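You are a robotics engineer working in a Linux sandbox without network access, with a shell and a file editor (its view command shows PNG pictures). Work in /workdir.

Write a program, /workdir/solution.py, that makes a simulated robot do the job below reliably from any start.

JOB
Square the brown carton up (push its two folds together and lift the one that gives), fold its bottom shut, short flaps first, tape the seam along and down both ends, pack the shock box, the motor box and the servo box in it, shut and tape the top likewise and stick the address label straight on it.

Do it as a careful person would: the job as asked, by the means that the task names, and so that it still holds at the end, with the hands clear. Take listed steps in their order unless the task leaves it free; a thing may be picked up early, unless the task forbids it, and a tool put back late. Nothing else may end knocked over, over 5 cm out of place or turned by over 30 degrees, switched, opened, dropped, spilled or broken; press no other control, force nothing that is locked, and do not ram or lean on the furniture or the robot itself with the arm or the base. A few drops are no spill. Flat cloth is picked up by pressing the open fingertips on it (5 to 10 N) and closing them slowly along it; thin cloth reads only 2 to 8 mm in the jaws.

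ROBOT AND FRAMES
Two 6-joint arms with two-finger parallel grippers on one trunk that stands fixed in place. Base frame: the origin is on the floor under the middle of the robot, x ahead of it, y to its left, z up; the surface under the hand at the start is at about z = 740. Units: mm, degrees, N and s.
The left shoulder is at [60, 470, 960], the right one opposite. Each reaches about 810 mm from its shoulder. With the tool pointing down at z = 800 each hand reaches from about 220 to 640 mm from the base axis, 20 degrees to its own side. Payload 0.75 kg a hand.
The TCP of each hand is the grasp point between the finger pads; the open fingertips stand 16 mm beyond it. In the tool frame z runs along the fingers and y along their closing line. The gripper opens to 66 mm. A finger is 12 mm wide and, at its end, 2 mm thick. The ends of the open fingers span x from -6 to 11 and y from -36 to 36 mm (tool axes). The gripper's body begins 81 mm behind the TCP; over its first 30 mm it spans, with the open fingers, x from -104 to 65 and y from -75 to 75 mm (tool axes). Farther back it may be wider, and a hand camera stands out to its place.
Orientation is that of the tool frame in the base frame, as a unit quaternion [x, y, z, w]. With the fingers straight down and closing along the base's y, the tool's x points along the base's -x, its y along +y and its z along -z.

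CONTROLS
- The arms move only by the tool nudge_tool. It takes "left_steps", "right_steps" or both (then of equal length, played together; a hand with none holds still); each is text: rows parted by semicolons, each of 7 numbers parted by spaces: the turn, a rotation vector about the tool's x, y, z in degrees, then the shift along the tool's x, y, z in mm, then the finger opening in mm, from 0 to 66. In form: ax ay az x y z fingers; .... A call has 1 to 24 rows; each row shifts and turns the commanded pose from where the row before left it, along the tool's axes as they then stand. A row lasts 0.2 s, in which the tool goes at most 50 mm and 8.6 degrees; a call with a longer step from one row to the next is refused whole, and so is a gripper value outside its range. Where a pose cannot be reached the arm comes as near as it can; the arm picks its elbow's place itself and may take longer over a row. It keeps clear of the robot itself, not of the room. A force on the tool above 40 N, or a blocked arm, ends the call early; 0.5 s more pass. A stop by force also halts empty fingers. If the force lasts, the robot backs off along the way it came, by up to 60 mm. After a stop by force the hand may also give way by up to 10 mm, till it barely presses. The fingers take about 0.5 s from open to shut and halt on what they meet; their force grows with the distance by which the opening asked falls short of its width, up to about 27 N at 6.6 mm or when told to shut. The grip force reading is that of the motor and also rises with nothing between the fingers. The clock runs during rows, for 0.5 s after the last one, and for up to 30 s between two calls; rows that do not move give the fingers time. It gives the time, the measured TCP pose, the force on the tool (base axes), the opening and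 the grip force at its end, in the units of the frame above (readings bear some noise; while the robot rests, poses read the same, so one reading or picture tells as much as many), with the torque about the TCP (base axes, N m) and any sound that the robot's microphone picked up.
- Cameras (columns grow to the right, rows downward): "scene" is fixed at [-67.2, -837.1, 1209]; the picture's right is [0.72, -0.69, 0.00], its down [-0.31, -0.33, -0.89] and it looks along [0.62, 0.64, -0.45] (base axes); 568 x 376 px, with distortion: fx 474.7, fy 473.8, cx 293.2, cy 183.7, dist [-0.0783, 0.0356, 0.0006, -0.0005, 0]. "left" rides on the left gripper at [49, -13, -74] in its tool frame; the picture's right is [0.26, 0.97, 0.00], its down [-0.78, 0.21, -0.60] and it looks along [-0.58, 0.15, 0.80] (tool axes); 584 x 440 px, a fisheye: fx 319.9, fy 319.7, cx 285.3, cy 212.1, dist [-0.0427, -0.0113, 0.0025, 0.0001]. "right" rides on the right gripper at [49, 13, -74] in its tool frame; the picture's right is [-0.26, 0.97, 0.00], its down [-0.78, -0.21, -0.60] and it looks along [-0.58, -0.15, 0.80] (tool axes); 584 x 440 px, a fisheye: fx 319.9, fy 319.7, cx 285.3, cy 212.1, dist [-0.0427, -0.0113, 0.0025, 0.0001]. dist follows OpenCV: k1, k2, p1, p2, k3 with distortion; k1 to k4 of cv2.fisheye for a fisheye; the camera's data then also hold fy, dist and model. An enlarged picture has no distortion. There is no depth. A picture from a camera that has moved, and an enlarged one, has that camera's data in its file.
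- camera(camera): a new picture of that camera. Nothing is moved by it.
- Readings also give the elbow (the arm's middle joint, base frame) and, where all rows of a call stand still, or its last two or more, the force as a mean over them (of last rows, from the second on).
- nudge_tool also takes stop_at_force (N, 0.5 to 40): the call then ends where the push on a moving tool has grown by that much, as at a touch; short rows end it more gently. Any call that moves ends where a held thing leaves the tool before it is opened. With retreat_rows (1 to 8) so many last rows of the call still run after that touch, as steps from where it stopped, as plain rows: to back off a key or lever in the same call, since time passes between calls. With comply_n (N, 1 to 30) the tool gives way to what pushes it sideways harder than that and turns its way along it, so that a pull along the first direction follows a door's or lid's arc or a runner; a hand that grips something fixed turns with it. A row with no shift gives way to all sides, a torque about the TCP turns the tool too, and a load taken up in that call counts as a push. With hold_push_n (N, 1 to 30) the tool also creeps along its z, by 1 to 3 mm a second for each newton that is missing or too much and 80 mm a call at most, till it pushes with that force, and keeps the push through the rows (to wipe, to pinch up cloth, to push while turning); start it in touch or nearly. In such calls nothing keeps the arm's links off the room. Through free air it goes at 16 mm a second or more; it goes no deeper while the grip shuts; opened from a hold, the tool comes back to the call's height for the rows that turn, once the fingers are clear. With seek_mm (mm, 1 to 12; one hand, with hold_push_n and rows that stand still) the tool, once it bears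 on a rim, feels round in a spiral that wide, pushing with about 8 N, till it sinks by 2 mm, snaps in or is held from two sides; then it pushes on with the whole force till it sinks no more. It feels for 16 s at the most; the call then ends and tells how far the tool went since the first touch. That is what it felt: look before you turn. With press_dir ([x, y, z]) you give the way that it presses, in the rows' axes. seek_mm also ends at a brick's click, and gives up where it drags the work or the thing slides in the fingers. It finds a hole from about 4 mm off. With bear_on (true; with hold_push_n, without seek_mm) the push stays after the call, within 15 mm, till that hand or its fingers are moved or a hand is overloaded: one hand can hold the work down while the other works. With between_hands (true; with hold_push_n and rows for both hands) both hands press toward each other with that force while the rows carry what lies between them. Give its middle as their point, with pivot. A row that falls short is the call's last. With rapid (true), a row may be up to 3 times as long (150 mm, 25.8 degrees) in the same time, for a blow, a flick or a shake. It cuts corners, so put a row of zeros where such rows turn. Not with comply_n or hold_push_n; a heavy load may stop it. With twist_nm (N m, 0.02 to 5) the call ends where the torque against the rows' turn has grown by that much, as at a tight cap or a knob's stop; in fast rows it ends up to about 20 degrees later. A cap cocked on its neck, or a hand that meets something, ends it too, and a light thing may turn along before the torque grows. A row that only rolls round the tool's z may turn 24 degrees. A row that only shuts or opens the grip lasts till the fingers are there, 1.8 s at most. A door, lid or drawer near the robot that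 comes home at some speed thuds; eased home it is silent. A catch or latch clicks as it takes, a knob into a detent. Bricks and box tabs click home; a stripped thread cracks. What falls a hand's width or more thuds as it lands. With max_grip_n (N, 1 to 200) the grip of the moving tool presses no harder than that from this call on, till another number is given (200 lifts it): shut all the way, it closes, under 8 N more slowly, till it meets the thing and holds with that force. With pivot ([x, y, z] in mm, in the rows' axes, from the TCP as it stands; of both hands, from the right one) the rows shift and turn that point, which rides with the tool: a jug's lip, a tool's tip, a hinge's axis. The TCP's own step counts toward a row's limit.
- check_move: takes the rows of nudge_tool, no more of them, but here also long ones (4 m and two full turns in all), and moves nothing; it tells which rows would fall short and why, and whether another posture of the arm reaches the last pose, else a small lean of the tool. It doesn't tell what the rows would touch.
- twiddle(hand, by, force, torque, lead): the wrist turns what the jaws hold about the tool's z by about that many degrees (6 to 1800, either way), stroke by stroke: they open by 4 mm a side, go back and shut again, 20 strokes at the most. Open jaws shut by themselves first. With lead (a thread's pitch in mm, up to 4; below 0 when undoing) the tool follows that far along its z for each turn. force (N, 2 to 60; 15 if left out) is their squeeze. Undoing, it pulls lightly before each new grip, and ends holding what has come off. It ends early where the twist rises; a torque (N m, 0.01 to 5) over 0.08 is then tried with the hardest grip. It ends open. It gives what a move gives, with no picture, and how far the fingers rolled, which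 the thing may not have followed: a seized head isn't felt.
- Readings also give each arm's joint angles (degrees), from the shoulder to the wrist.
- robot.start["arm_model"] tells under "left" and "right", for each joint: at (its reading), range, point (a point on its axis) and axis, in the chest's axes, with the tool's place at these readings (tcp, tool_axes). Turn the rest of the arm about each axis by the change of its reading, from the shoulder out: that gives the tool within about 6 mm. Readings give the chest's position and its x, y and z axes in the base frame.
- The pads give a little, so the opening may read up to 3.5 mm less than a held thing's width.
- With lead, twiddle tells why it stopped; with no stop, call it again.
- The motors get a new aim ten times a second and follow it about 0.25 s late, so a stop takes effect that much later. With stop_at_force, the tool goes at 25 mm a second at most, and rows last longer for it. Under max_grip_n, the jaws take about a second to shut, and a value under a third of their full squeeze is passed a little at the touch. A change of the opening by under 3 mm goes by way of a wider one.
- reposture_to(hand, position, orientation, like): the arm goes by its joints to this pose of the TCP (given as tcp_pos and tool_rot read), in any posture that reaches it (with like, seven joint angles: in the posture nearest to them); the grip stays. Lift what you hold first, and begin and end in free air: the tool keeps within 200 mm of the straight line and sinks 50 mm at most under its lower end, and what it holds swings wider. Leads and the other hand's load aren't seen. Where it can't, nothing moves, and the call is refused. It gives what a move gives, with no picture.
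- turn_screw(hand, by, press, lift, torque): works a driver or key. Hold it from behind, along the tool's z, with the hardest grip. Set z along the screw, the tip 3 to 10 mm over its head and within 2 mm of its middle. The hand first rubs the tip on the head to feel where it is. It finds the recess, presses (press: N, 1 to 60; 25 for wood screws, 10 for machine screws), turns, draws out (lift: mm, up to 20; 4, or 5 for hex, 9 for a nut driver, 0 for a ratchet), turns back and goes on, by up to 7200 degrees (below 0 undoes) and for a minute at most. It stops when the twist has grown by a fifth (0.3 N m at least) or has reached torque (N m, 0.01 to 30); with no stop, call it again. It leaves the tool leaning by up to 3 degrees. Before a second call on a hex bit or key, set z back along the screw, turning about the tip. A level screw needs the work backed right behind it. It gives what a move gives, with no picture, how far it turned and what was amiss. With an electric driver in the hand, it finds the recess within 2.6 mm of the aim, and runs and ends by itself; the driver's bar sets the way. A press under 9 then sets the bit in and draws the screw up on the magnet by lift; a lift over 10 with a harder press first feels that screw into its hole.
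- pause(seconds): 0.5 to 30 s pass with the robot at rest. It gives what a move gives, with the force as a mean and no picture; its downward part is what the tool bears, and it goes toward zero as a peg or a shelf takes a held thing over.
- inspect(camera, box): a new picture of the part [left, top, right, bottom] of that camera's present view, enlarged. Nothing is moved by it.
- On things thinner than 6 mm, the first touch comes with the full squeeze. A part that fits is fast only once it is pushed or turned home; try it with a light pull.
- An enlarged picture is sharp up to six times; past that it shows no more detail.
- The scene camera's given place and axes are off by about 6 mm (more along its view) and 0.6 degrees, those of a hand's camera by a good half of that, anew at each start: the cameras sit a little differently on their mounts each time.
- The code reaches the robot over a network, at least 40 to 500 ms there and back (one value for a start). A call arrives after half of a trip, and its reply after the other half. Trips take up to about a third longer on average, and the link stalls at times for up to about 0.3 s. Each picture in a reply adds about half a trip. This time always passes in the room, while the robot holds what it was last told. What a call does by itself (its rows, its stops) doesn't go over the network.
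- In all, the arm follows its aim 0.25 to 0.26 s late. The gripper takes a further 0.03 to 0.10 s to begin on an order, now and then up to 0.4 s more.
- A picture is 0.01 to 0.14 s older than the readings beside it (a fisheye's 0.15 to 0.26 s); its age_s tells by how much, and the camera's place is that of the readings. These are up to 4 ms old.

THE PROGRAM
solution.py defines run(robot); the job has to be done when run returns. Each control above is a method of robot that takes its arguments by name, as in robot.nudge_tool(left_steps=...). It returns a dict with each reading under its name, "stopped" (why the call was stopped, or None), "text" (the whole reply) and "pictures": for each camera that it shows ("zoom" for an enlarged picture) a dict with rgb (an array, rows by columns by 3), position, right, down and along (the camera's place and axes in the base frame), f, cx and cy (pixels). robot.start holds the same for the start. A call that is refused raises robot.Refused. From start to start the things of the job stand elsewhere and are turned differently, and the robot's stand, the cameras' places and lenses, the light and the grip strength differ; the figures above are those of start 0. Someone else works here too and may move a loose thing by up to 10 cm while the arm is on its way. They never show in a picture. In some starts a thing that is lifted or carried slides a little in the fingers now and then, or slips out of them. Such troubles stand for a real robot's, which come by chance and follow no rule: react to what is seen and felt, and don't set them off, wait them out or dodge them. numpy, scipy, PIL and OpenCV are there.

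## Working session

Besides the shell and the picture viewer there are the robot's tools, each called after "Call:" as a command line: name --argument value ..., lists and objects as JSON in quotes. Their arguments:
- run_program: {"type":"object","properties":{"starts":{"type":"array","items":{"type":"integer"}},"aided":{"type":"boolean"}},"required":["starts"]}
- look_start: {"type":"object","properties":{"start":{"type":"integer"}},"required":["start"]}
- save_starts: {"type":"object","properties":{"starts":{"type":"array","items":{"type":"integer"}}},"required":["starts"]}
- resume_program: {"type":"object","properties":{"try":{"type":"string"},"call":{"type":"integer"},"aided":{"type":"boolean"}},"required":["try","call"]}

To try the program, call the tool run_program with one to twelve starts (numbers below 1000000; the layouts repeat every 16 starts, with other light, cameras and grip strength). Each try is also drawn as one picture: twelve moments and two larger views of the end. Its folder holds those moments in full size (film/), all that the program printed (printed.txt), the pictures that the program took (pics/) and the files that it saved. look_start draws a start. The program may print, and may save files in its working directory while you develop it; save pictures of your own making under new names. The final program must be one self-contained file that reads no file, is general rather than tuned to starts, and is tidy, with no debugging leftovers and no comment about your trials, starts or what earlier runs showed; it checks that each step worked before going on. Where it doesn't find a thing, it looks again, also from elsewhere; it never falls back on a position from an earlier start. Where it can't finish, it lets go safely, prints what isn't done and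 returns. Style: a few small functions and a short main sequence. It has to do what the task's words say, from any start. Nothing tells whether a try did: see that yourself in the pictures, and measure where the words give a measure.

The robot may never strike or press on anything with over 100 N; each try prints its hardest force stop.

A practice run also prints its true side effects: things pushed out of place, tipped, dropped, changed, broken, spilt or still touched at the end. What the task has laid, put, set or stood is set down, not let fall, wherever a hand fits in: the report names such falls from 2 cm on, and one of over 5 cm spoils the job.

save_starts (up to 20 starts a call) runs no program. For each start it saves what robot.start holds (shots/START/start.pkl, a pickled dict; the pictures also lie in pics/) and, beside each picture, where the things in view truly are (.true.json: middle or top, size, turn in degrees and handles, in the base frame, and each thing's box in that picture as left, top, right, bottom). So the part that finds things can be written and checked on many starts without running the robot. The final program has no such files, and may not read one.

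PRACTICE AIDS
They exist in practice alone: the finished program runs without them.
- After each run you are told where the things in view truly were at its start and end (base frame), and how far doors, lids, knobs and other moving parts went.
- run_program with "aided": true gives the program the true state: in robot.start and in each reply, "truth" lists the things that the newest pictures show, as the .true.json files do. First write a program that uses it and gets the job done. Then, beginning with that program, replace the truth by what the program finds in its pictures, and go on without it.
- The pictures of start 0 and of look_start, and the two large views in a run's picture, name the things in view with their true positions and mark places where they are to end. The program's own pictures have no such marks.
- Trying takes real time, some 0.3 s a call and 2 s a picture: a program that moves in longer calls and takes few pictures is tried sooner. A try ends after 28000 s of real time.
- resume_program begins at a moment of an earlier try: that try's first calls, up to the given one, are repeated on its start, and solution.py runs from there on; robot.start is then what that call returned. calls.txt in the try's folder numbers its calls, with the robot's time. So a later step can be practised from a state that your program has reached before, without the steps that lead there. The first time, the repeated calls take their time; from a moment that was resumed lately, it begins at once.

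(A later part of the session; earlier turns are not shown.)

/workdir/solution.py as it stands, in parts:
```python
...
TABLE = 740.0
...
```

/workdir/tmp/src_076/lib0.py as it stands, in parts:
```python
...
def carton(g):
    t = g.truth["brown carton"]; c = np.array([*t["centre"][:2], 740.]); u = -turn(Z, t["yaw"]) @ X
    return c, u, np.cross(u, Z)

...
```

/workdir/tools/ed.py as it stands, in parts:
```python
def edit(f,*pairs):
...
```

```bash
cd /workdir && cmp solution.py tmp/solution_076.py && echo same; grep -n "def locate" -A48 src/job.py; cat tools/ed.py; cat tools/final.sh; diff -r src tmp/src_076 && echo srcsame
```

```text
same
117:    def locate(self, *arms, enough=0.5):
118-        """Look at the standing carton from its ends, and measure its place, its skew and its flaps."""
119-        arms, height = arms or self.arms, round(self.carton.p[2] - TABLE)
120-        guess = np.array([*self.carton.p[:2], self.carton.yaw, 0, *self.flaps])
121-        spread = (30, 30, 15, 4 if len(arms) > 1 else 1, 15, 15, 15, 15)
122-        model = functools.partial(standing_carton, height=height)
123-
124-        def looks(arm, distance):
125-            return ([sight(arm, self.carton.p, self.end(arm).R @ pointing(skew, tilt, 180), distance, 0.8)]
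126-                    for tilt in (66, 74, 58) for skew in (0, -15, 15, -30, -45))
127-
128-        for distance, shifts, least in ((420, (0,), enough), (520, (0, 70, -70), 0.8 * enough)):
129-            views = self.look_from({arm: self.choose(arm, looks(arm, distance)) for arm in arms})
130-            numbers, quality = best(fit(views, model, guess + np.r_[x, y, np.zeros(6)], spread, 60)
131-                                    for x in shifts for y in shifts)
132-            if quality > least:
133-                self.carton, self.flaps = placed(*numbers[:3], TABLE + height), numbers[4:]
134-                return
135-        raise Failed("the carton does not stand as it should")
136-
137-    def amber(self, spots):
138-        """The colour's strength at these spots, given from the carton's left end: 0.4 on card, twice that on tape."""
139-        view = self.views[0]
140-        return np.median(view.sample(view.strength, self.end(self.left).at(spots)[None]))
141-
142-    def shows_tape(self, view, x, z):
143-        """Whether the carton's middle line, so far from the end in view and so high, differs from the card by it."""
144-        end, heights = self.end(view.arm), (z - 2, z, z + 2)
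145-        middle, sides = (np.median(view.sample(view.rgb, end.at(block((x,), y, heights))[None])[0], 0)
146-                         for y in ((-8, -4, 0, 4, 8), (-55, -45, 45, 55)))
147-        return abs(np.log((middle + 4) / (sides + 4))).max() > 0.09
148-
149-    def park(self, arm):
150-        side = arm.signs[0]
151-        self.travel({arm: [Pose((340, -60 - 440 * side, 1020), pointing(10 * side - 15, 20), 66)]})
152-
153-    def let_go(self, arm):
154-        """Lower what the hand holds till it rests, open the fingers and draw back."""
155-        with contextlib.suppress(Failed):
156-            if arm.goal.gap == 0 and arm.pose.gap > 1.5:
157-                self.set_down(arm, TABLE + 12)
158-        with contextlib.suppress(Failed):
159-            self.grip(arm, min(max(arm.pose.gap, 0) + 12, 66), max_grip_n=200)
160-            outs = [arm.goal + (Z * 20 - arm.goal.R[:, 2] * back) for back in (45, 15, -10)]
161-            ways = [[out, out + Z * rise + unit(arm.shoulder - out.p) * pull]
162-                    for rise in (120, 70, 20) for pull in (0, 35) for out in outs]
163-            way, _ = best((way, self.merit(arm, way[1:]) + min(arm.ease(way), 0) * 5 + way[1].p[2] / 10)
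164-                          for way in ways)
165-            self.move({arm: way}, 15)
def edit(f,*pairs):
    s=open(f).read()
    for a,b in zip(pairs[::2],pairs[1::2]):
        if isinstance(a,tuple):
            i=s.index(a[0]); j=s.index(a[1],i) if a[1] else len(s); s=s[:i]+b+s[j:]
        else:
            assert s.count(a)==1,(s.count(a),a); s=s.replace(a,b)
    open(f,'w').write(s)
cat src/core.py src/vision.py src/job.py > solution.py
python3 - <<'P'
import ast,collections,builtins,re
s=open('solution.py').read(); t=ast.parse(s)
words=collections.Counter(re.findall(r'\w+',s))
for n in ast.walk(t):
    if isinstance(n,(ast.FunctionDef,ast.ClassDef)) and words[n.name]<2 and not n.name.startswith('__'): print('unused def',n.name)
    if isinstance(n,ast.FunctionDef):
        st={x.id for x in ast.walk(n) if isinstance(x,ast.Name) and isinstance(x.ctx,ast.Store)}|{a.arg for a in n.args.args}
        ld={x.id for x in ast.walk(n) if isinstance(x,ast.Name) and isinstance(x.ctx,ast.Load)}
        if st-ld-{'_','self'}: print('unused local',n.name,st-ld-{'_','self'})
g={}; exec(s,g)
allst={x.id for x in ast.walk(t) if isinstance(x,ast.Name) and isinstance(x.ctx,ast.Store)}|{x.arg for x in ast.walk(t) if isinstance(x,ast.arg)}|{x.name for x in ast.walk(t) if isinstance(x,(ast.FunctionDef,ast.ExceptHandler))}
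import symtable
def walk(tb):
    for y in tb.get_symbols():
        if y.is_global() and y.is_referenced() and y.get_name() not in g and not hasattr(builtins,y.get_name()): print('undefined',tb.get_name(),y.get_name())
    for c in tb.get_children(): walk(c)
walk(symtable.symtable(s,'s','exec'))
print([k for k in g if k.isupper() and words[k]<2], len(s.splitlines()), max(map(len,s.splitlines())))
P
srcsame
```

```bash
cd /workdir && grep -n "tried" src/job.py; grep -n "^def \|^class \|^    def " src/job.py
```

```text
40:        self.places, self.views, self.tried, self.seam_aside = {}, [], 0, 0
77:        views, shift = [], Y * (0, 30, -30, 15)[self.tried]
170:        for self.tried in range(4):
172:                if self.tried and self.carton:
177:                print(f"Could not {name} at attempt {self.tried + 1}: {why}")
252:    height = (right.pose.p - at_edge(0, 0).p)[2] + (3, 6, 2, 12)[bench.tried]
677:    quarters = count_quarters(bench, STANCES.index(round(bench.carton.p[2] - TABLE))) if bench.tried else 0
753:    if bench.tried and shows_inside(bench, name, along):
820:    if not bench.tried or label_askew(bench, top) is None:
22:def gripper(gap):
29:def sight(arm, target, R, distance, lean=1.0):
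35:class Bench(Rig):
38:    def __init__(self, robot):
44:    def clearance(self, points, but=None):
51:    def merit(self, arm, path):
56:    def choose(self, arm, paths, enough=14):
65:    def see(self, *arms):
70:    def look_from(self, paths):
76:    def look_round(self):
83:    def survey(self):
97:    def find(self, name, arm, roll=0):
113:    def end(self, arm, carton=None):
117:    def locate(self, *arms, enough=0.5):
137:    def amber(self, spots):
142:    def shows_tape(self, view, x, z):
149:    def park(self, arm):
153:    def let_go(self, arm):
168:    def attempt(self, name, step, *details):
185:def pressing(bench, arm, sheet, spots):
192:def slide_into_reach(bench):
197:    def room(*places):
201:    def swung(place, aside):
206:    def worth(shift, aside):
233:def pinch_upper_flap(bench):
239:    def at_edge(x, z):
243:    def on_flap(out, angle, tilt, gap):
267:def square_up(bench):
273:    def holding(foot, raised, opened, slant):
290:def stand_on_end(bench):
295:    def tipped(a):
311:def fork(side, angle, gap, tilt, along):
316:def on_short(angle, out):
321:def fold_short_flaps(bench):
329:    def poke(arm, angle, out, tilt):
333:    def backing(out, z):
363:def pinch_long_flap(bench, side, yaw, angle, tilts=(70, 62, 78), along=30):
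369:    def way(tilt):
386:def pinch_from_above(bench, yaw, angle):
390:def fetch_carton(bench):
396:def bend_long_flap(bench, side, yaw):
406:def straddle_seam(bench, aside=0):
418:def hold_seam(bench, pose):
426:def fold_long_flaps(bench):
443:def spread_short_flaps(bench):
445:    def hook(angle, out, gap, tilt, roll):
461:def spread_long_flaps(bench):
487:def gun_grip(droop, along=0, aside=0):
492:def rolling(bench, *spots):
499:def roll_gun(bench, speed, ahead, down, *spots, aside=0):
510:def raising_gun(bench, place, droop):
519:def take_gun(bench):
548:def tape_right_end(bench):
560:def tape_lid(bench):
577:def tape_left_end(bench):
596:def withdraw_gun(bench):
605:def put_gun_back(bench):
620:def tape_seam(bench):
641:def roll_quarter(bench, near, low, high):
661:def count_quarters(bench, expected):
676:def turn_over(bench):
683:def at_box(bench, arm, name, place, tilts=(4, 10, 16)):
691:def take_box(bench, arm, name, path):
701:def draw_clear(bench, arm, name):
706:    def worth(shift):
715:def bring_box_nearer(bench, name):
723:    def merit(spot):
741:def shows_inside(bench, name, along):
750:def pack(bench, name, along, lean):
773:def lay_label(bench, top):
782:    def way(skew, roll):
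800:def label_askew(bench, top):
807:def stick_label(bench):
812:    def dab(x, up):
815:    def press(*places):
856:def run(robot):
```

```bash
cd /workdir && sed -n 166,183p src/job.py; sed -n 404,440p src/job.py; sed -n 485,640p src/job.py; sed -n 856,900p src/job.py
```

```text
        self.agree(arm)

    def attempt(self, name, step, *details):
        """Do a step; when it fails, get the hands clear, look again and begin it anew. Tells whether it got done."""
        for self.tried in range(4):
            try:
                if self.tried and self.carton:
                    self.locate(*self.free)
                step(self, *details)
                return True
            except (Failed, self.robot.Refused) as why:
                print(f"Could not {name} at attempt {self.tried + 1}: {why}")
                for arm in self.free:
                    self.let_go(arm)
        return False


# ---------------------------------------------------------------- squaring the carton up


def straddle_seam(bench, aside=0):
    """Lay the left hand's fingers lightly on both long flaps. Returns the pose that presses them shut."""
    arm = bench.left
    spots = (-40, aside, 100), (32, aside, 75), (43, aside, 48), (46, 0, 27), (51, 0, 11)
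    path = bench.choose(arm, ([bench.end(arm) @ Pose(spot, pointing(0, tilt), 62) for spot in spots]
                              for tilt in (48, 54, 60, 65)))
    bench.travel({arm: path})
    bench.move({arm: path[1]})
    bench.move({arm: path[2:4]}, 6, push={arm: bench.carton.R @ (-1, 0, -4)})
    return path[4]


def hold_seam(bench, pose):
    bench.move({bench.left: pose}, 6, push={bench.left: bench.carton.R @ (-3, 0, -16)})
    bench.flaps[:] = 90
    bench.locate(bench.right)
    require(min(bench.flaps) > 45, "a long flap has sprung back")
    bench.free = [bench.right]


def fold_long_flaps(bench):
    """Fold the long flaps, and leave the left hand holding them down."""
    left, right = bench.arms
    if bench.flaps[NEAR] < 30:
        bench.move({right: bend_long_flap(bench, NEAR, 100)}, 12, 5)
        bench.flaps[NEAR] = 42
        bench.locate()
    if bench.flaps[FAR] < 38:
        release = bend_long_flap(bench, FAR, bench.work.yaw)
        bench.locate(left)
        shut = straddle_seam(bench, -16)
        bench.move({right: release}, 10, 5)
    else:
        shut = straddle_seam(bench)
    hold_seam(bench, shut)
# ---------------------------------------------------------------- taping

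def gun_grip(droop, along=0, aside=0):
    """The hand on the gun's handle, in the gun's frame. The gun may droop between the pads, and slide."""
    return Pose((42 + along, 0, aside - 15.7), turn(Y, -droop)) @ Pose((3, 0, -1.3), pointing(0, 0, 180), 0)


def rolling(bench, *spots):
    """Hand poses that put the roller so far along the seam and so high above it, with the gun leaning so much."""
    seam = bench.carton @ Pose((0, bench.seam_aside, 8 if bench.carton.p[2] > TABLE + ON_ITS_SIDE else 4.5))
    hand = Pose(-ROLLER) @ bench.gun_grip
    return [seam @ Pose((along, 0, up), turn(Y, lean) @ axes(Y, -Z)) @ hand for along, up, lean in spots]


def roll_gun(bench, speed, ahead, down, *spots, aside=0):
    """Move the roller through spots, pushing ahead and down while the left hand pushes back. Returns what is heard."""
    left, right = bench.arms
    R, bench.sounds = bench.carton.R, ""
    path = [pose + R @ Y * (aside - 0.4 * abs(ahead)) for pose in rolling(bench, *spots)]    # pushing makes it veer
    brace = (3.2, 2.4, -24) if ahead < 0 else (-0.55 * ahead, 0, -20)    # held by a corner, the carton tends to swivel
    push = {right: R @ (ahead, 0, GUN_WEIGHT - down), left: R @ brace}
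    bench.move({right: path, left: left.goal}, speed, 4, push, build=0.5)
    return bench.sounds


def raising_gun(bench, place, droop):
    """The hand's way as it raises the gun's handle, from flat on the table to droop, and then lifts the gun."""
    head, grip = place.at((240, 0, 0)), place @ Pose(29 * Z) @ gun_grip(0)
    spots = [head + turn(place.R @ Y, angle) @ (grip.p - head) for angle in np.linspace(0, droop, 5)]
    spots.append(grip.p + Z * 250)
    return bench.choose(bench.right, ([Pose(grip.p + turn(Z, skew) @ (spot - grip.p), turn(Z, skew) @ grip.R)
                                       for spot in spots] for skew in (0, 7, -7)))


def take_gun(bench):
    """Pick the gun up, hang it before the carton's right end and measure how it sits in the hand."""
    left, right = bench.arms
    place = bench.find("tape gun", right, 180)
    bench.gun_home = bench.gun_home or place + Y * np.clip(bench.work.p[1] - 270 - place.p[1], -20, 0)
    path = raising_gun(bench, place, 36)
    bench.travel({right: [path[0].opened(55) + Z * 150] + path})
    bench.move({right: path[0]}, 15)
    bench.grip(right, 0, max_grip_n=12)
    bench.check_hold(right, 12, 26, "tape gun")
    bench.move({right: path[:5]}, 10)
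    bench.grip(right, 0, max_grip_n=200)
    bench.move({right: path[5]}, 14, push={right: GUN_WEIGHT * Z})
    numbers = (40, 0, 0)
    bench.gun_grip = gun_grip(*numbers)
    for arm, parts in ((right, GUN_SIDE), (left, GUN_FRONT)):
        path = rolling(bench, (-155, 50, -10), (-140, -56, -10), (0, 12, -15), (128, 0, 65), (110, -45, 65))
        bench.travel({right: path}, 25, 6, {right: GUN_WEIGHT * Z})
        numbers, quality = fit(bench.see(arm), lambda n: tape_gun(right.pose @ gun_grip(*n).inverse(), parts),
                               numbers, (15, 8, 5), 100)
        bench.gun_grip = gun_grip(*numbers)
        require(quality > 0.1 and numbers[1] > -20 and numbers[2] < 8, "the tape gun has slipped in the fingers")
    bench.check_hold(right, 12, 26, "tape gun")
    right.point = bench.gun_grip.inverse().at(ROLLER)
    aside, contrast = find_seam(bench.views[0], bench.carton)
    if contrast > 0.095:    # else tape hides it already
        bench.seam_aside = aside


def tape_right_end(bench):
    """Roll the tape up the right end. It rips off the roll aloud as long as it takes."""
    roll_gun(bench, 15, 0, 0, (-150, 45, -10))
    for force, aside in ((8.5, 0), (10.5, 4), (10.5, -4)):
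        roll_gun(bench, 12, 0, 0, (-145, 0, -10), (-145, -54, -10), (-124, -54, -10), aside=aside - 3)
        roll_gun(bench, 4, force, -1, *[(-120, -54, -10)] * 17, (-120, -34, -10), aside=aside)
        if "rip" in roll_gun(bench, 4, force, -1, (-120, 2, -10), aside=aside).split("snap")[-1]:
            return
        roll_gun(bench, 12, 0, 0, (-150, 2, -10), (-215, 30, -10))
    raise Failed("the tape does not take on the right end")


def tape_lid(bench):
    """Roll the tape along the seam; half way, the left hand moves off it to the side."""
    left, right = bench.arms
    roll_gun(bench, 2, 4, -1, (-120, 16, -10), (-120, 27, -10))
    roll_gun(bench, 3, 0, 0, (-96, 27, -14))
    roll_gun(bench, 4, 0.5, 7.5, *[(-99, 10, -16)] * 10, (-78, 10, -16), aside=2)
    require((right.goal.p - right.pose.p) @ bench.carton.R @ X < 8, "the roller has slipped off the edge")
    require("rip" in roll_gun(bench, 6, 1, 7.5, (0, 10, -15)), "the tape does not take on the seam")
    holds = ([bench.end(left) @ Pose((inward, 56, up), pointing(-22, tilt)) @ Pose(33 * Y, gap=66) for up in (31, 9)]
             for inward in (54, 46, 38, 34, 30) for tilt in (50, 56, 62, 64))
    aside = bench.choose(left, holds, 5)
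    bench.free = bench.arms
    bench.move({left: [left.goal + Z * 22, aside[0]]}, 10)
    bench.move({left: aside[1]}, 8, push={left: -16 * Z})
    roll_gun(bench, 6, 2, 7, (25, 10, -5), *[(50 + 12.5 * k, 10, 5 + 10 * k) for k in range(5)], aside=2)


def tape_left_end(bench):
    """Roll the tape down the left end, and tip the blade in to cut it."""
    arm = bench.right
    steep = next((lean for lean in (65, 61, 57) if arm.stretch(rolling(bench, (134, 10, lean))[0]) < 592), 53)
    roll_gun(bench, 4, 0, 3, (129, 10, steep - 5))
    for up in (-6, -13, -20):
        roll_gun(bench, 4, 0, 0, (132, up + 7, steep), (132, up, steep))
        sounds = roll_gun(bench, 3, -8, 0, *[(118, up, steep)] * 6, (117, -34, steep))
        lag = (arm.pose.at(arm.point) - arm.goal.at(arm.point)) @ bench.carton.R
        if lag[2] < 14:    # else the roller sits on the edge
            break
    wall = np.clip(124 + lag[0], 106, 117)
    sounds += roll_gun(bench, 3, -8, 0, (wall, -34, steep), (wall, -48, steep))
    require("rip" in sounds, "the tape does not take on the left end")
    for up, lean in ((-44, 43), (-34, 40), (-24, 36), (-36, 26)):
        if "rip" in sounds.split("snap")[-1]:
            sounds += roll_gun(bench, 5, -6, 0, (wall + 2, up, lean))


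def withdraw_gun(bench):
    """Take the roller off the carton and back to its right end, by a way that passes the left hand."""
    arm = bench.right
    along, _, up = bench.carton.inverse().at(arm.goal.at(arm.point))
    way = [(150, up + 9, 24), (150, 45, 12), (0, 60, 0)] if along > 60 else [(along - 25, up + 9, -10)]
    roll_gun(bench, 6, 0, 0, way[0])
    roll_gun(bench, 20, 0, 0, *way[1:], (-180, 80, -10))


def put_gun_back(bench):
    arm = bench.right
    arm.point = np.zeros(3)
    for rise in (0, 60, 60):
        if arm.goal.gap == 0 and arm.pose.gap > 12:
            with contextlib.suppress(Failed):
                path = raising_gun(bench, bench.gun_home + Z * max(bench.gun_grip.p[2] + 12, 0), 45)[::-1]
                bench.move({arm: arm.goal + Z * rise}, 10, push={arm: GUN_WEIGHT * Z})
                bench.travel({arm: path}, 25, 6, {arm: GUN_WEIGHT * Z})
                bench.move({arm: path[1:]}, 10)
                bench.grip(arm, 55)
                bench.places["tape gun"] = bench.gun_home
                bench.move({arm: arm.goal + Z * 200})


def tape_seam(bench):
    """Tape the seam while the left hand holds it shut, lay the gun back however that went, and look at the tape."""
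    left = bench.left
    if left in bench.free:
        hold_seam(bench, straddle_seam(bench))
    with contextlib.ExitStack() as afterwards:
        afterwards.callback(put_gun_back, bench)
        take_gun(bench)
        afterwards.callback(withdraw_gun, bench)
        tape_right_end(bench)
        tape_lid(bench)
        tape_left_end(bench)
    bench.move({left: [left.goal] * 2 + [left.goal + (-5, 12, 30), left.goal + (-30, 70, 100)]}, 15)
    bench.locate()
    spots = [(bench.views[0], x, 6) for x in range(20, 200, 40)]
    spots += [(view, -4, z) for view in bench.views for z in (-10, -20, -31)]
    require(all(bench.shows_tape(*spot) for spot in spots), "the tape has a gap")


# ---------------------------------------------------------------- turning over, packing, labelling

def run(robot):
    bench = Bench(robot)
    for k, step in enumerate(STEPS):
        if not bench.attempt(*step):
            bench.let_go(bench.left)
            print("Not done:", "; ".join(name for name, *_ in STEPS[k:]))
            return
    print("The carton is packed, taped and labelled.")
```

```bash
cd /workdir && python3 - <<'P'
import sys; sys.path.insert(0,'tools')
from ed import edit
edit('src/job.py',
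"""        arms, height = arms or self.arms, round(self.carton.p[2] - TABLE)
""",
"""        arms, height = arms or self.arms, round(self.carton.p[2] - TABLE)
        if self.tried and len(arms) == 1:
            enough = min(enough, 0.35)    # tape that is already on the seam may glare
""")
P
bash tools/final.sh && diff solution.py tmp/solution_076.py; cp solution.py tmp/solution_078.py; grep -n "locate(" src/job.py
```

```text
unused def run
undefined top name
undefined top a
undefined top b
undefined top c
[] 1470 120
725,726d724
<         if self.tried and len(arms) == 1:
<             enough = min(enough, 0.35)    # tape that is already on the seam may glare
117:    def locate(self, *arms, enough=0.5):
175:                    self.locate(*self.free)
308:    bench.locate()
326:    bench.locate()
359:    bench.locate()
395:    bench.locate()
423:    bench.locate(bench.right)
434:        bench.locate()
437:        bench.locate(left)
459:    bench.locate()
483:    bench.locate()
635:    bench.locate()
668:        bench.locate(enough=0.3)
760:    bench.locate()
832:    bench.locate()
```

Call:
run_program --starts '[11202,11205,11208,11213,11215,11212,11207,11204,11200,11209,11203,11210]'

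```text
start 11202: the program ran to its end; ended at 1203 s after 473 calls; force stops 0; side effects: none; picture: runs/078_start11202/film.png
truly, at the start (base frame, mm): brown carton middle [383.0, -174.0, 742.0], turned -86.0 degrees; shock box middle [338.0, 175.0, 758.0], turned 76.0 degrees; brown carton inside top [338.0, -178.0, 818.0], turned -86.0 degrees; motor box middle [430.0, 214.0, 767.0], turned 76.0 degrees; servo box middle [402.0, 101.0, 762.0], turned 76.0 degrees; address label middle [575.0, 6.0, 815.0], turned -103.0 degrees; spares board middle [381.0, 174.0, 743.0], turned 76.0 degrees; brown carton left bottom flap middle [296.0, -151.0, 748.0], turned to 0.0 degrees (shut 90.0, open 0.0); brown carton front bottom flap middle [294.0, -181.0, 742.0], turned to 0.0 degrees (shut 90.0, open 0.0); brown carton left wall middle [380.0, -144.0, 748.0], turned to 2.0 degrees (shut 90.0, open 0.0); label feeder middle [600.0, 0.0, 777.0], turned -103.0 degrees; brown carton left top flap middle [465.0, -138.0, 748.0], turned to 0.0 degrees (shut 90.0, open 0.0); brown carton back bottom flap middle [306.0, -331.0, 751.0], turned to 0.0 degrees (shut 90.0, open 0.0); brown carton front top flap middle [471.0, -168.0, 742.0], turned to 0.0 degrees (shut 90.0, open 0.0); brown carton back wall middle [394.0, -324.0, 751.0], turned to 178.0 degrees (shut 90.0, open 0.0); orange t-shirt middle [670.0, 234.0, 775.0], its own corners (two of the hem, then the upper outer ends) [[675.0, 315.0, 742.0], [693.0, 239.0, 741.0], [572.0, 218.0, 741.0], [743.0, 295.0, 743.0]], the middle of its top edge [618.0, 142.0, 742.0], 17% lying open
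truly, at the end (base frame, mm): brown carton middle [433.0, -198.0, 792.0], turned -62.0 degrees; address label middle [385.0, -221.0, 845.0], turned -153.0 degrees; brown carton left top flap middle [334.0, -175.0, 839.0], turned to 90.0 degrees (shut 90.0, open 0.0); brown carton right top flap middle [398.0, -297.0, 839.0], turned to 90.1 degrees (shut 90.0, open 0.0); brown carton left wall middle [316.0, -142.0, 792.0], turned to 88.7 degrees (shut 90.0, open 0.0); brown carton right wall middle [416.0, -330.0, 792.0], turned to 88.7 degrees (shut 90.0, open 0.0); red tape gun middle [445.0, -551.0, 769.0], turned 9.0 degrees; brown carton front top flap middle [399.0, -216.0, 843.0], turned to 90.3 degrees (shut 90.0, open 0.0); brown carton back top flap middle [333.0, -255.0, 843.0], turned to 89.8 degrees (shut 90.0, open 0.0); brown carton back wall middle [299.0, -273.0, 792.0], turned to 91.3 degrees (shut 90.0, open 0.0); spares board middle [381.0, 174.0, 743.0], turned 76.0 degrees; label feeder middle [600.0, 0.0, 777.0], turned -103.0 degrees
truly, parts that move: brown carton left bottom flap turns from 90 (shut) to 0 (open) degrees: 0 at the start, 0 to 157 on the way, 89.7 at the end; brown carton front bottom flap turns from 90 (shut) to 0 (open) degrees: 0 at the start, -2.7 to 90.4 on the way, 90 at the end; brown carton left wall turns from 90 (shut) to 0 (open) degrees: 2 at the start, 2 to 135 on the way, 88.7 at the end; brown carton left top flap turns from 90 (shut) to 0 (open) degrees: 0 at the start, -73.5 to 141.2 on the way, 90 at the end; brown carton back bottom flap turns from 90 (shut) to 0 (open) degrees: 0 at the start, -55.2 to 90.4 on the way, 90 at the end; brown carton front top flap turns from 90 (shut) to 0 (open) degrees: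 0 at the start, -111.7 to 90.3 on the way, 90.3 at the end; brown carton back wall turns from 90 (shut) to 0 (open) degrees: 178 at the start, 45 to 178 on the way, 91.3 at the end; brown carton back top flap turns from 90 (shut) to 0 (open) degrees: 0 at the start, -20.8 to 90.4 on the way, 89.8 at the end
The carton is packed, taped and labelled.

start 11205: the program ran to its end; ended at 1199 s after 459 calls; force stops 0; side effects: none; picture: runs/078_start11205/film.png
truly, at the start (base frame, mm): brown carton middle [436.0, -188.0, 742.0], turned -95.0 degrees; shock box middle [460.0, 75.0, 758.0], turned -92.0 degrees; brown carton inside top [391.0, -184.0, 818.0], turned -95.0 degrees; motor box middle [378.0, 18.0, 767.0], turned -92.0 degrees; servo box middle [382.0, 134.0, 762.0], turned -92.0 degrees; address label middle [569.0, 11.0, 815.0], turned -101.0 degrees; brown carton left bottom flap middle [354.0, -151.0, 748.0], turned to 0.0 degrees (shut 90.0, open 0.0); brown carton front bottom flap middle [347.0, -180.0, 742.0], turned to 0.0 degrees (shut 90.0, open 0.0); spares board middle [418.0, 67.0, 743.0], turned -92.0 degrees; brown carton left wall middle [438.0, -158.0, 748.0], turned to 2.0 degrees (shut 90.0, open 0.0); brown carton back bottom flap middle [334.0, -330.0, 751.0], turned to 0.0 degrees (shut 90.0, open 0.0); brown carton back wall middle [422.0, -338.0, 751.0], turned to 178.0 degrees (shut 90.0, open 0.0); brown carton left top flap middle [523.0, -166.0, 748.0], turned to 0.0 degrees (shut 90.0, open 0.0); brown carton front top flap middle [524.0, -196.0, 742.0], turned to 0.0 degrees (shut 90.0, open 0.0); brown carton back top flap middle [511.0, -346.0, 751.0], turned to 0.0 degrees (shut 90.0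, open 0.0); label feeder middle [595.0, 6.0, 777.0], turned -101.0 degrees
truly, at the end (base frame, mm): brown carton middle [433.0, -228.0, 792.0], turned -65.0 degrees; address label middle [385.0, -248.0, 845.0], turned -155.0 degrees; brown carton left top flap middle [335.0, -200.0, 839.0], turned to 90.0 degrees (shut 90.0, open 0.0); brown carton right top flap middle [393.0, -324.0, 838.0], turned to 91.5 degrees (shut 90.0, open 0.0); brown carton left wall middle [318.0, -166.0, 792.0], turned to 88.7 degrees (shut 90.0, open 0.0); brown carton right wall middle [410.0, -359.0, 792.0], turned to 88.7 degrees (shut 90.0, open 0.0); brown carton front top flap middle [398.0, -244.0, 843.0], turned to 90.3 degrees (shut 90.0, open 0.0); brown carton back top flap middle [330.0, -280.0, 843.0], turned to 89.9 degrees (shut 90.0, open 0.0); red tape gun middle [487.0, -564.0, 769.0], turned 5.0 degrees; spares board middle [418.0, 67.0, 743.0], turned -92.0 degrees; brown carton back wall middle [295.0, -296.0, 792.0], turned to 91.3 degrees (shut 90.0, open 0.0); label feeder middle [595.0, 6.0, 777.0], turned -101.0 degrees
truly, parts that move: brown carton left bottom flap turns from 90 (shut) to 0 (open) degrees: 0 at the start, 0 to 151.7 on the way, 89.7 at the end; brown carton front bottom flap turns from 90 (shut) to 0 (open) degrees: 0 at the start, -1.7 to 90.3 on the way, 90 at the end; brown carton left wall turns from 90 (shut) to 0 (open) degrees: 2 at the start, 2 to 135 on the way, 88.7 at the end; brown carton back bottom flap turns from 90 (shut) to 0 (open) degrees: 0 at the start, -56.1 to 90.4 on the way, 90 at the end; brown carton back wall turns from 90 (shut) to 0 (open) degrees: 178 at the start, 45 to 178 on the way, 91.3 at the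 end; brown carton left top flap turns from 90 (shut) to 0 (open) degrees: 0 at the start, -70.4 to 141.1 on the way, 90 at the end; brown carton front top flap turns from 90 (shut) to 0 (open) degrees: 0 at the start, -110.3 to 90.4 on the way, 90.3 at the end; brown carton back top flap turns from 90 (shut) to 0 (open) degrees: 0 at the start, -19.8 to 90.4 on the way, 89.9 at the end
The carton is packed, taped and labelled.

start 11208: the program ran to its end; ended at 1230 s after 470 calls; force stops 0; side effects: none; picture: runs/078_start11208/film.png
truly, at the start (base frame, mm): shock box middle [344.0, 198.0, 758.0], turned 66.0 degrees; brown carton inside top [468.0, -175.0, 818.0], turned -85.0 degrees; motor box middle [441.0, 221.0, 767.0], turned 66.0 degrees; servo box middle [394.0, 115.0, 762.0], turned 66.0 degrees; address label middle [569.0, 78.0, 815.0], turned -99.0 degrees; spares board middle [386.0, 190.0, 743.0], turned 66.0 degrees; brown carton left bottom flap middle [426.0, -149.0, 748.0], turned to 0.0 degrees (shut 90.0, open 0.0); brown carton front bottom flap middle [424.0, -179.0, 742.0], turned to 0.0 degrees (shut 90.0, open 0.0); label feeder middle [595.0, 74.0, 777.0], turned -99.0 degrees; brown carton left wall middle [510.0, -142.0, 748.0], turned to 2.0 degrees (shut 90.0, open 0.0); brown carton back bottom flap middle [437.0, -329.0, 751.0], turned to 0.0 degrees (shut 90.0, open 0.0); brown carton back wall middle [525.0, -321.0, 751.0], turned to 178.0 degrees (shut 90.0, open 0.0); brown carton left top flap middle [595.0, -135.0, 748.0], turned to 0.0 degrees (shut 90.0, open 0.0); brown carton front top flap middle [601.0, -164.0, 742.0], turned to 0.0 degrees (shut 90.0, open 0.0); orange t-shirt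 middle [670.0, 284.0, 775.0], its own corners (two of the hem, then the upper outer ends) [[675.0, 365.0, 742.0], [693.0, 289.0, 741.0], [572.0, 268.0, 741.0], [743.0, 345.0, 743.0]], the middle of its top edge [618.0, 192.0, 742.0], 17% lying open; brown carton back top flap middle [614.0, -314.0, 751.0], turned to 0.0 degrees (shut 90.0, open 0.0)
truly, at the end (base frame, mm): brown carton middle [447.0, -188.0, 792.0], turned -62.0 degrees; address label middle [400.0, -208.0, 845.0], turned -152.0 degrees; brown carton left top flap middle [348.0, -165.0, 839.0], turned to 90.1 degrees (shut 90.0, open 0.0); brown carton right top flap middle [412.0, -286.0, 838.0], turned to 91.7 degrees (shut 90.0, open 0.0); red tape gun middle [447.0, -520.0, 769.0], turned 5.0 degrees; brown carton left wall middle [329.0, -131.0, 792.0], turned to 89.1 degrees (shut 90.0, open 0.0); brown carton right wall middle [431.0, -319.0, 792.0], turned to 89.1 degrees (shut 90.0, open 0.0); brown carton front top flap middle [413.0, -206.0, 843.0], turned to 90.3 degrees (shut 90.0, open 0.0); brown carton back top flap middle [347.0, -245.0, 843.0], turned to 89.8 degrees (shut 90.0, open 0.0); brown carton back wall middle [313.0, -263.0, 792.0], turned to 90.9 degrees (shut 90.0, open 0.0); spares board middle [386.0, 190.0, 743.0], turned 66.0 degrees; label feeder middle [595.0, 74.0, 777.0], turned -99.0 degrees
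truly, parts that move: brown carton left bottom flap turns from 90 (shut) to 0 (open) degrees: 0 at the start, 0 to 159.4 on the way, 89.7 at the end; brown carton front bottom flap turns from 90 (shut) to 0 (open) degrees: 0 at the start, -2.7 to 90.6 on the way, 90 at the end; brown carton left wall turns from 90 (shut) to 0 (open) degrees: 2 at the start, 2 to 135 on the way, 89.1 at the end; brown carton back bottom flap turns from 90 (shut) to 0 (open) degrees: 0 at the start, -54.7 to 90.7 on the way, 90 at the end; brown carton back wall turns from 90 (shut) to 0 (open) degrees: 178 at the start, 45 to 178 on the way, 90.9 at the end; brown carton left top flap turns from 90 (shut) to 0 (open) degrees: 0 at the start, -71.2 to 141.2 on the way, 90.1 at the end; brown carton front top flap turns from 90 (shut) to 0 (open) degrees: 0 at the start, -111.2 to 90.4 on the way, 90.3 at the end; brown carton back top flap turns from 90 (shut) to 0 (open) degrees: 0 at the start, -21 to 90.4 on the way, 89.8 at the end
The carton is packed, taped and labelled.

start 11213: the program ran to its end; ended at 1223 s after 455 calls; force stops 0; side effects: none; picture: runs/078_start11213/film.png
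truly, at the start (base frame, mm): brown carton middle [463.0, -220.0, 742.0], turned -103.0 degrees; shock box middle [393.0, 105.0, 758.0], turned -76.0 degrees; brown carton inside top [419.0, -210.0, 818.0], turned -103.0 degrees; motor box middle [330.0, 27.0, 767.0], turned -76.0 degrees; servo box middle [302.0, 140.0, 762.0], turned -76.0 degrees; address label middle [544.0, 35.0, 815.0], turned -90.0 degrees; spares board middle [355.0, 85.0, 743.0], turned -76.0 degrees; brown carton left bottom flap middle [386.0, -172.0, 748.0], turned to 0.0 degrees (shut 90.0, open 0.0); brown carton front bottom flap middle [376.0, -200.0, 742.0], turned to 0.0 degrees (shut 90.0, open 0.0); brown carton back bottom flap middle [342.0, -347.0, 751.0], turned to 0.0 degrees (shut 90.0, open 0.0); brown carton left wall middle [469.0, -191.0, 748.0], turned to 2.0 degrees (shut 90.0, open 0.0); brown carton back wall middle [429.0, -366.0, 751.0], turned to 178.0 degrees (shut 90.0, open 0.0); label feeder middle [570.0, 35.0, 777.0], turned -90.0 degrees; brown carton left top flap middle [552.0, -210.0, 748.0], turned to 0.0 degrees (shut 90.0, open 0.0); brown carton front top flap middle [549.0, -240.0, 742.0], turned to 0.0 degrees (shut 90.0, open 0.0); brown carton back top flap middle [516.0, -386.0, 751.0], turned to 0.0 degrees (shut 90.0, open 0.0)
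truly, at the end (base frame, mm): brown carton middle [440.0, -217.0, 792.0], turned -64.0 degrees; address label middle [391.0, -239.0, 845.0], turned -154.0 degrees; brown carton left top flap middle [343.0, -190.0, 839.0], turned to 90.0 degrees (shut 90.0, open 0.0); brown carton right top flap middle [401.0, -314.0, 839.0], turned to 90.4 degrees (shut 90.0, open 0.0); brown carton left wall middle [325.0, -156.0, 792.0], turned to 88.7 degrees (shut 90.0, open 0.0); brown carton right wall middle [418.0, -348.0, 792.0], turned to 88.7 degrees (shut 90.0, open 0.0); brown carton front top flap middle [406.0, -234.0, 843.0], turned to 90.3 degrees (shut 90.0, open 0.0); brown carton back top flap middle [338.0, -270.0, 843.0], turned to 89.8 degrees (shut 90.0, open 0.0); red tape gun middle [461.0, -574.0, 769.0], turned 7.0 degrees; spares board middle [355.0, 86.0, 743.0], turned -76.0 degrees; brown carton back wall middle [303.0, -287.0, 792.0], turned to 91.3 degrees (shut 90.0, open 0.0); label feeder middle [570.0, 35.0, 777.0], turned -90.0 degrees
truly, parts that move: brown carton left bottom flap turns from 90 (shut) to 0 (open) degrees: 0 at the start, 0 to 155.4 on the way, 89.7 at the end; brown carton front bottom flap turns from 90 (shut) to 0 (open) degrees: 0 at the start, -2.5 to 90.4 on the way, 90 at the end; brown carton back bottom flap turns from 90 (shut) to 0 (open) degrees: 0 at the start, -53.5 to 90.4 on the way, 90 at the end; brown carton left wall turns from 90 (shut) to 0 (open) degrees: 2 at the start, 2 to 135 on the way, 88.7 at the end; brown carton back wall turns from 90 (shut) to 0 (open) degrees: 178 at the start, 45 to 178 on the way, 91.3 at the end; brown carton left top flap turns from 90 (shut) to 0 (open) degrees: 0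 at the start, -72.9 to 141.2 on the way, 90 at the end; brown carton front top flap turns from 90 (shut) to 0 (open) degrees: 0 at the start, -109.2 to 90.4 on the way, 90.3 at the end; brown carton back top flap turns from 90 (shut) to 0 (open) degrees: 0 at the start, -19.4 to 90.3 on the way, 89.8 at the end
The carton is packed, taped and labelled.

start 11215: the program ran to its end; ended at 399 s after 199 calls; force stops 0; side effects: none; picture: runs/078_start11215/film.png
truly, at the start (base frame, mm): brown carton middle [488.0, -320.0, 742.0], turned -84.0 degrees; shock box middle [464.0, -8.0, 758.0], turned -81.0 degrees; brown carton inside top [443.0, -324.0, 818.0], turned -84.0 degrees; motor box middle [395.0, -80.0, 767.0], turned -81.0 degrees; servo box middle [376.0, 35.0, 762.0], turned -81.0 degrees; address label middle [611.0, -78.0, 815.0], turned -91.0 degrees; spares board middle [424.0, -24.0, 743.0], turned -81.0 degrees; brown carton front bottom flap middle [399.0, -329.0, 742.0], turned to 0.0 degrees (shut 90.0, open 0.0); brown carton left bottom flap middle [400.0, -299.0, 748.0], turned to 0.0 degrees (shut 90.0, open 0.0); brown carton back bottom flap middle [415.0, -478.0, 751.0], turned to 0.0 degrees (shut 90.0, open 0.0); brown carton right bottom flap middle [422.0, -508.0, 744.0], turned to -0.0 degrees (shut 90.0, open 0.0); brown carton left wall middle [485.0, -290.0, 748.0], turned to 2.0 degrees (shut 90.0, open 0.0); brown carton back wall middle [503.0, -469.0, 751.0], turned to 178.0 degrees (shut 90.0, open 0.0); brown carton left top flap middle [569.0, -281.0, 748.0], turned to 0.0 degrees (shut 90.0, open 0.0); brown carton front top flap middle [576.0, -311.0, 742.0], turned to 0.0 degrees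 (shut 90.0, open 0.0); brown carton back top flap middle [592.0, -460.0, 751.0], turned to 0.0 degrees (shut 90.0, open 0.0)
truly, at the end (base frame, mm): brown carton middle [310.0, -338.0, 866.0], turned -66.0 degrees; shock box middle [464.0, -6.0, 758.0], turned -81.0 degrees; brown carton inside top [380.0, -307.0, 911.0], turned -66.0 degrees; motor box middle [376.0, -39.0, 767.0], turned -82.0 degrees; servo box middle [376.0, 37.0, 762.0], turned -81.0 degrees; address label middle [611.0, -78.0, 815.0], turned -91.0 degrees; brown carton right bottom flap middle [410.0, -372.0, 913.0], turned to 90.6 degrees (shut 90.0, open 0.0); brown carton back bottom flap middle [469.0, -274.0, 951.0], turned to -27.7 degrees (shut 90.0, open 0.0); brown carton right wall middle [425.0, -407.0, 866.0], turned to 87.7 degrees (shut 90.0, open 0.0); brown carton front bottom flap middle [333.0, -327.0, 946.0], turned to 41.9 degrees (shut 90.0, open 0.0); brown carton back wall middle [453.0, -281.0, 866.0], turned to 92.3 degrees (shut 90.0, open 0.0); brown carton left bottom flap middle [353.0, -247.0, 911.0], turned to 92.6 degrees (shut 90.0, open 0.0); brown carton right top flap middle [424.0, -407.0, 782.0], turned to 0.3 degrees (shut 90.0, open 0.0); brown carton back top flap middle [452.0, -282.0, 778.0], turned to 1.4 degrees (shut 90.0, open 0.0); brown carton left wall middle [339.0, -212.0, 866.0], turned to 87.7 degrees (shut 90.0, open 0.0); brown carton front top flap middle [310.0, -338.0, 778.0], turned to -0.7 degrees (shut 90.0, open 0.0)
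truly, parts that move: brown carton front bottom flap turns from 90 (shut) to 0 (open) degrees: 0 at the start, -2.8 to 73.5 on the way, 41.9 at the end; brown carton left bottom flap turns from 90 (shut) to 0 (open) degrees: 0 at the start, 0 to 154.1 on the way, 92.6 at the end; brown carton back bottom flap turns from 90 (shut) to 0 (open) degrees: 0 at the start, -56.4 to 0 on the way, -27.7 at the end; brown carton right bottom flap turns from 90 (shut) to 0 (open) degrees: -0 at the start, -0.1 to 151 on the way, 90.6 at the end; brown carton left wall turns from 90 (shut) to 0 (open) degrees: 2 at the start, 2 to 135 on the way, 87.7 at the end; brown carton back wall turns from 90 (shut) to 0 (open) degrees: 178 at the start, 45 to 178 on the way, 92.3 at the end; brown carton left top flap turns from 90 (shut) to 0 (open) degrees: 0 at the start, 0 to 2.1 on the way, 1.4 at the end; brown carton front top flap turns from 90 (shut) to 0 (open) degrees: 0 at the start, -2.9 to 1.3 on the way, -0.7 at the end
Could not square the carton up at attempt 1: the right hand does not hold the flap
Could not fold the bottom's long flaps at attempt 1: a hand cannot reach its place
Could not fold the bottom's long flaps at attempt 2: a hand cannot reach its place
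Could not fold the bottom's long flaps at attempt 3: a hand cannot reach its place
Could not fold the bottom's long flaps at attempt 4: a hand cannot reach its place
Not done: fold the bottom's long flaps; tape the bottom; turn the carton over; spread the top's short flaps; spread the top's long flaps; pack the shock box; pack the motor box; pack the servo box; fold the top's short flaps; fold the top's long flaps; tape the top; stick the label on

start 11212: the program ran to its end; ended at 1332 s after 526 calls; force stops 0; side effects: none; picture: runs/078_start11212/film.png
truly, at the start (base frame, mm): brown carton middle [410.0, -236.0, 742.0], turned -73.0 degrees; shock box middle [421.0, 56.0, 758.0], turned -105.0 degrees; brown carton inside top [367.0, -249.0, 818.0], turned -73.0 degrees; motor box middle [328.0, 19.0, 767.0], turned -105.0 degrees; servo box middle [359.0, 131.0, 762.0], turned -105.0 degrees; address label middle [559.0, -17.0, 815.0], turned -75.0 degrees; spares board middle [378.0, 57.0, 743.0], turned -105.0 degrees; brown carton back bottom flap middle [370.0, -406.0, 751.0], turned to 0.0 degrees (shut 90.0, open 0.0); brown carton back wall middle [454.0, -379.0, 751.0], turned to 178.0 degrees (shut 90.0, open 0.0); brown carton front bottom flap middle [325.0, -263.0, 742.0], turned to 0.0 degrees (shut 90.0, open 0.0); brown carton left bottom flap middle [320.0, -233.0, 748.0], turned to 0.0 degrees (shut 90.0, open 0.0); brown carton left wall middle [401.0, -208.0, 748.0], turned to 2.0 degrees (shut 90.0, open 0.0); brown carton back top flap middle [539.0, -353.0, 751.0], turned to 0.0 degrees (shut 90.0, open 0.0); label feeder middle [585.0, -11.0, 777.0], turned -75.0 degrees; brown carton front top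 flap middle [495.0, -210.0, 742.0], turned to 0.0 degrees (shut 90.0, open 0.0); brown carton left top flap middle [482.0, -182.0, 748.0], turned to 0.0 degrees (shut 90.0, open 0.0)
truly, at the end (base frame, mm): brown carton middle [438.0, -229.0, 792.0], turned -65.0 degrees; address label middle [386.0, -242.0, 846.0], turned -156.0 degrees; brown carton left top flap middle [340.0, -200.0, 839.0], turned to 90.0 degrees (shut 90.0, open 0.0); brown carton right top flap middle [396.0, -325.0, 838.0], turned to 91.6 degrees (shut 90.0, open 0.0); brown carton right wall middle [413.0, -360.0, 792.0], turned to 88.8 degrees (shut 90.0, open 0.0); brown carton left wall middle [324.0, -165.0, 792.0], turned to 88.8 degrees (shut 90.0, open 0.0); brown carton front top flap middle [403.0, -245.0, 843.0], turned to 90.3 degrees (shut 90.0, open 0.0); brown carton back top flap middle [334.0, -280.0, 843.0], turned to 89.8 degrees (shut 90.0, open 0.0); red tape gun middle [452.0, -611.0, 769.0], turned 1.0 degrees; spares board middle [378.0, 57.0, 743.0], turned -105.0 degrees; brown carton back wall middle [299.0, -296.0, 792.0], turned to 91.2 degrees (shut 90.0, open 0.0); label feeder middle [585.0, -11.0, 777.0], turned -75.0 degrees
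truly, parts that move: brown carton back bottom flap turns from 90 (shut) to 0 (open) degrees: 0 at the start, -52.9 to 90.4 on the way, 90 at the end; brown carton back wall turns from 90 (shut) to 0 (open) degrees: 178 at the start, 45 to 178 on the way, 91.2 at the end; brown carton front bottom flap turns from 90 (shut) to 0 (open) degrees: 0 at the start, -3 to 90.4 on the way, 90 at the end; brown carton left bottom flap turns from 90 (shut) to 0 (open) degrees: 0 at the start, 0 to 152.1 on the way, 89.7 at the end; brown carton left wall turns from 90 (shut) to 0 (open) degrees: 2 at the start, 2 to 135 on the way, 88.8 at the end; brown carton back top flap turns from 90 (shut) to 0 (open) degrees: 0 at the start, -21 to 90.4 on the way, 89.8 at the end; brown carton front top flap turns from 90 (shut) to 0 (open) degrees: 0 at the start, -111.7 to 90.4 on the way, 90.3 at the end; brown carton left top flap turns from 90 (shut) to 0 (open) degrees: 0 at the start, -73.3 to 141.1 on the way, 90 at the end
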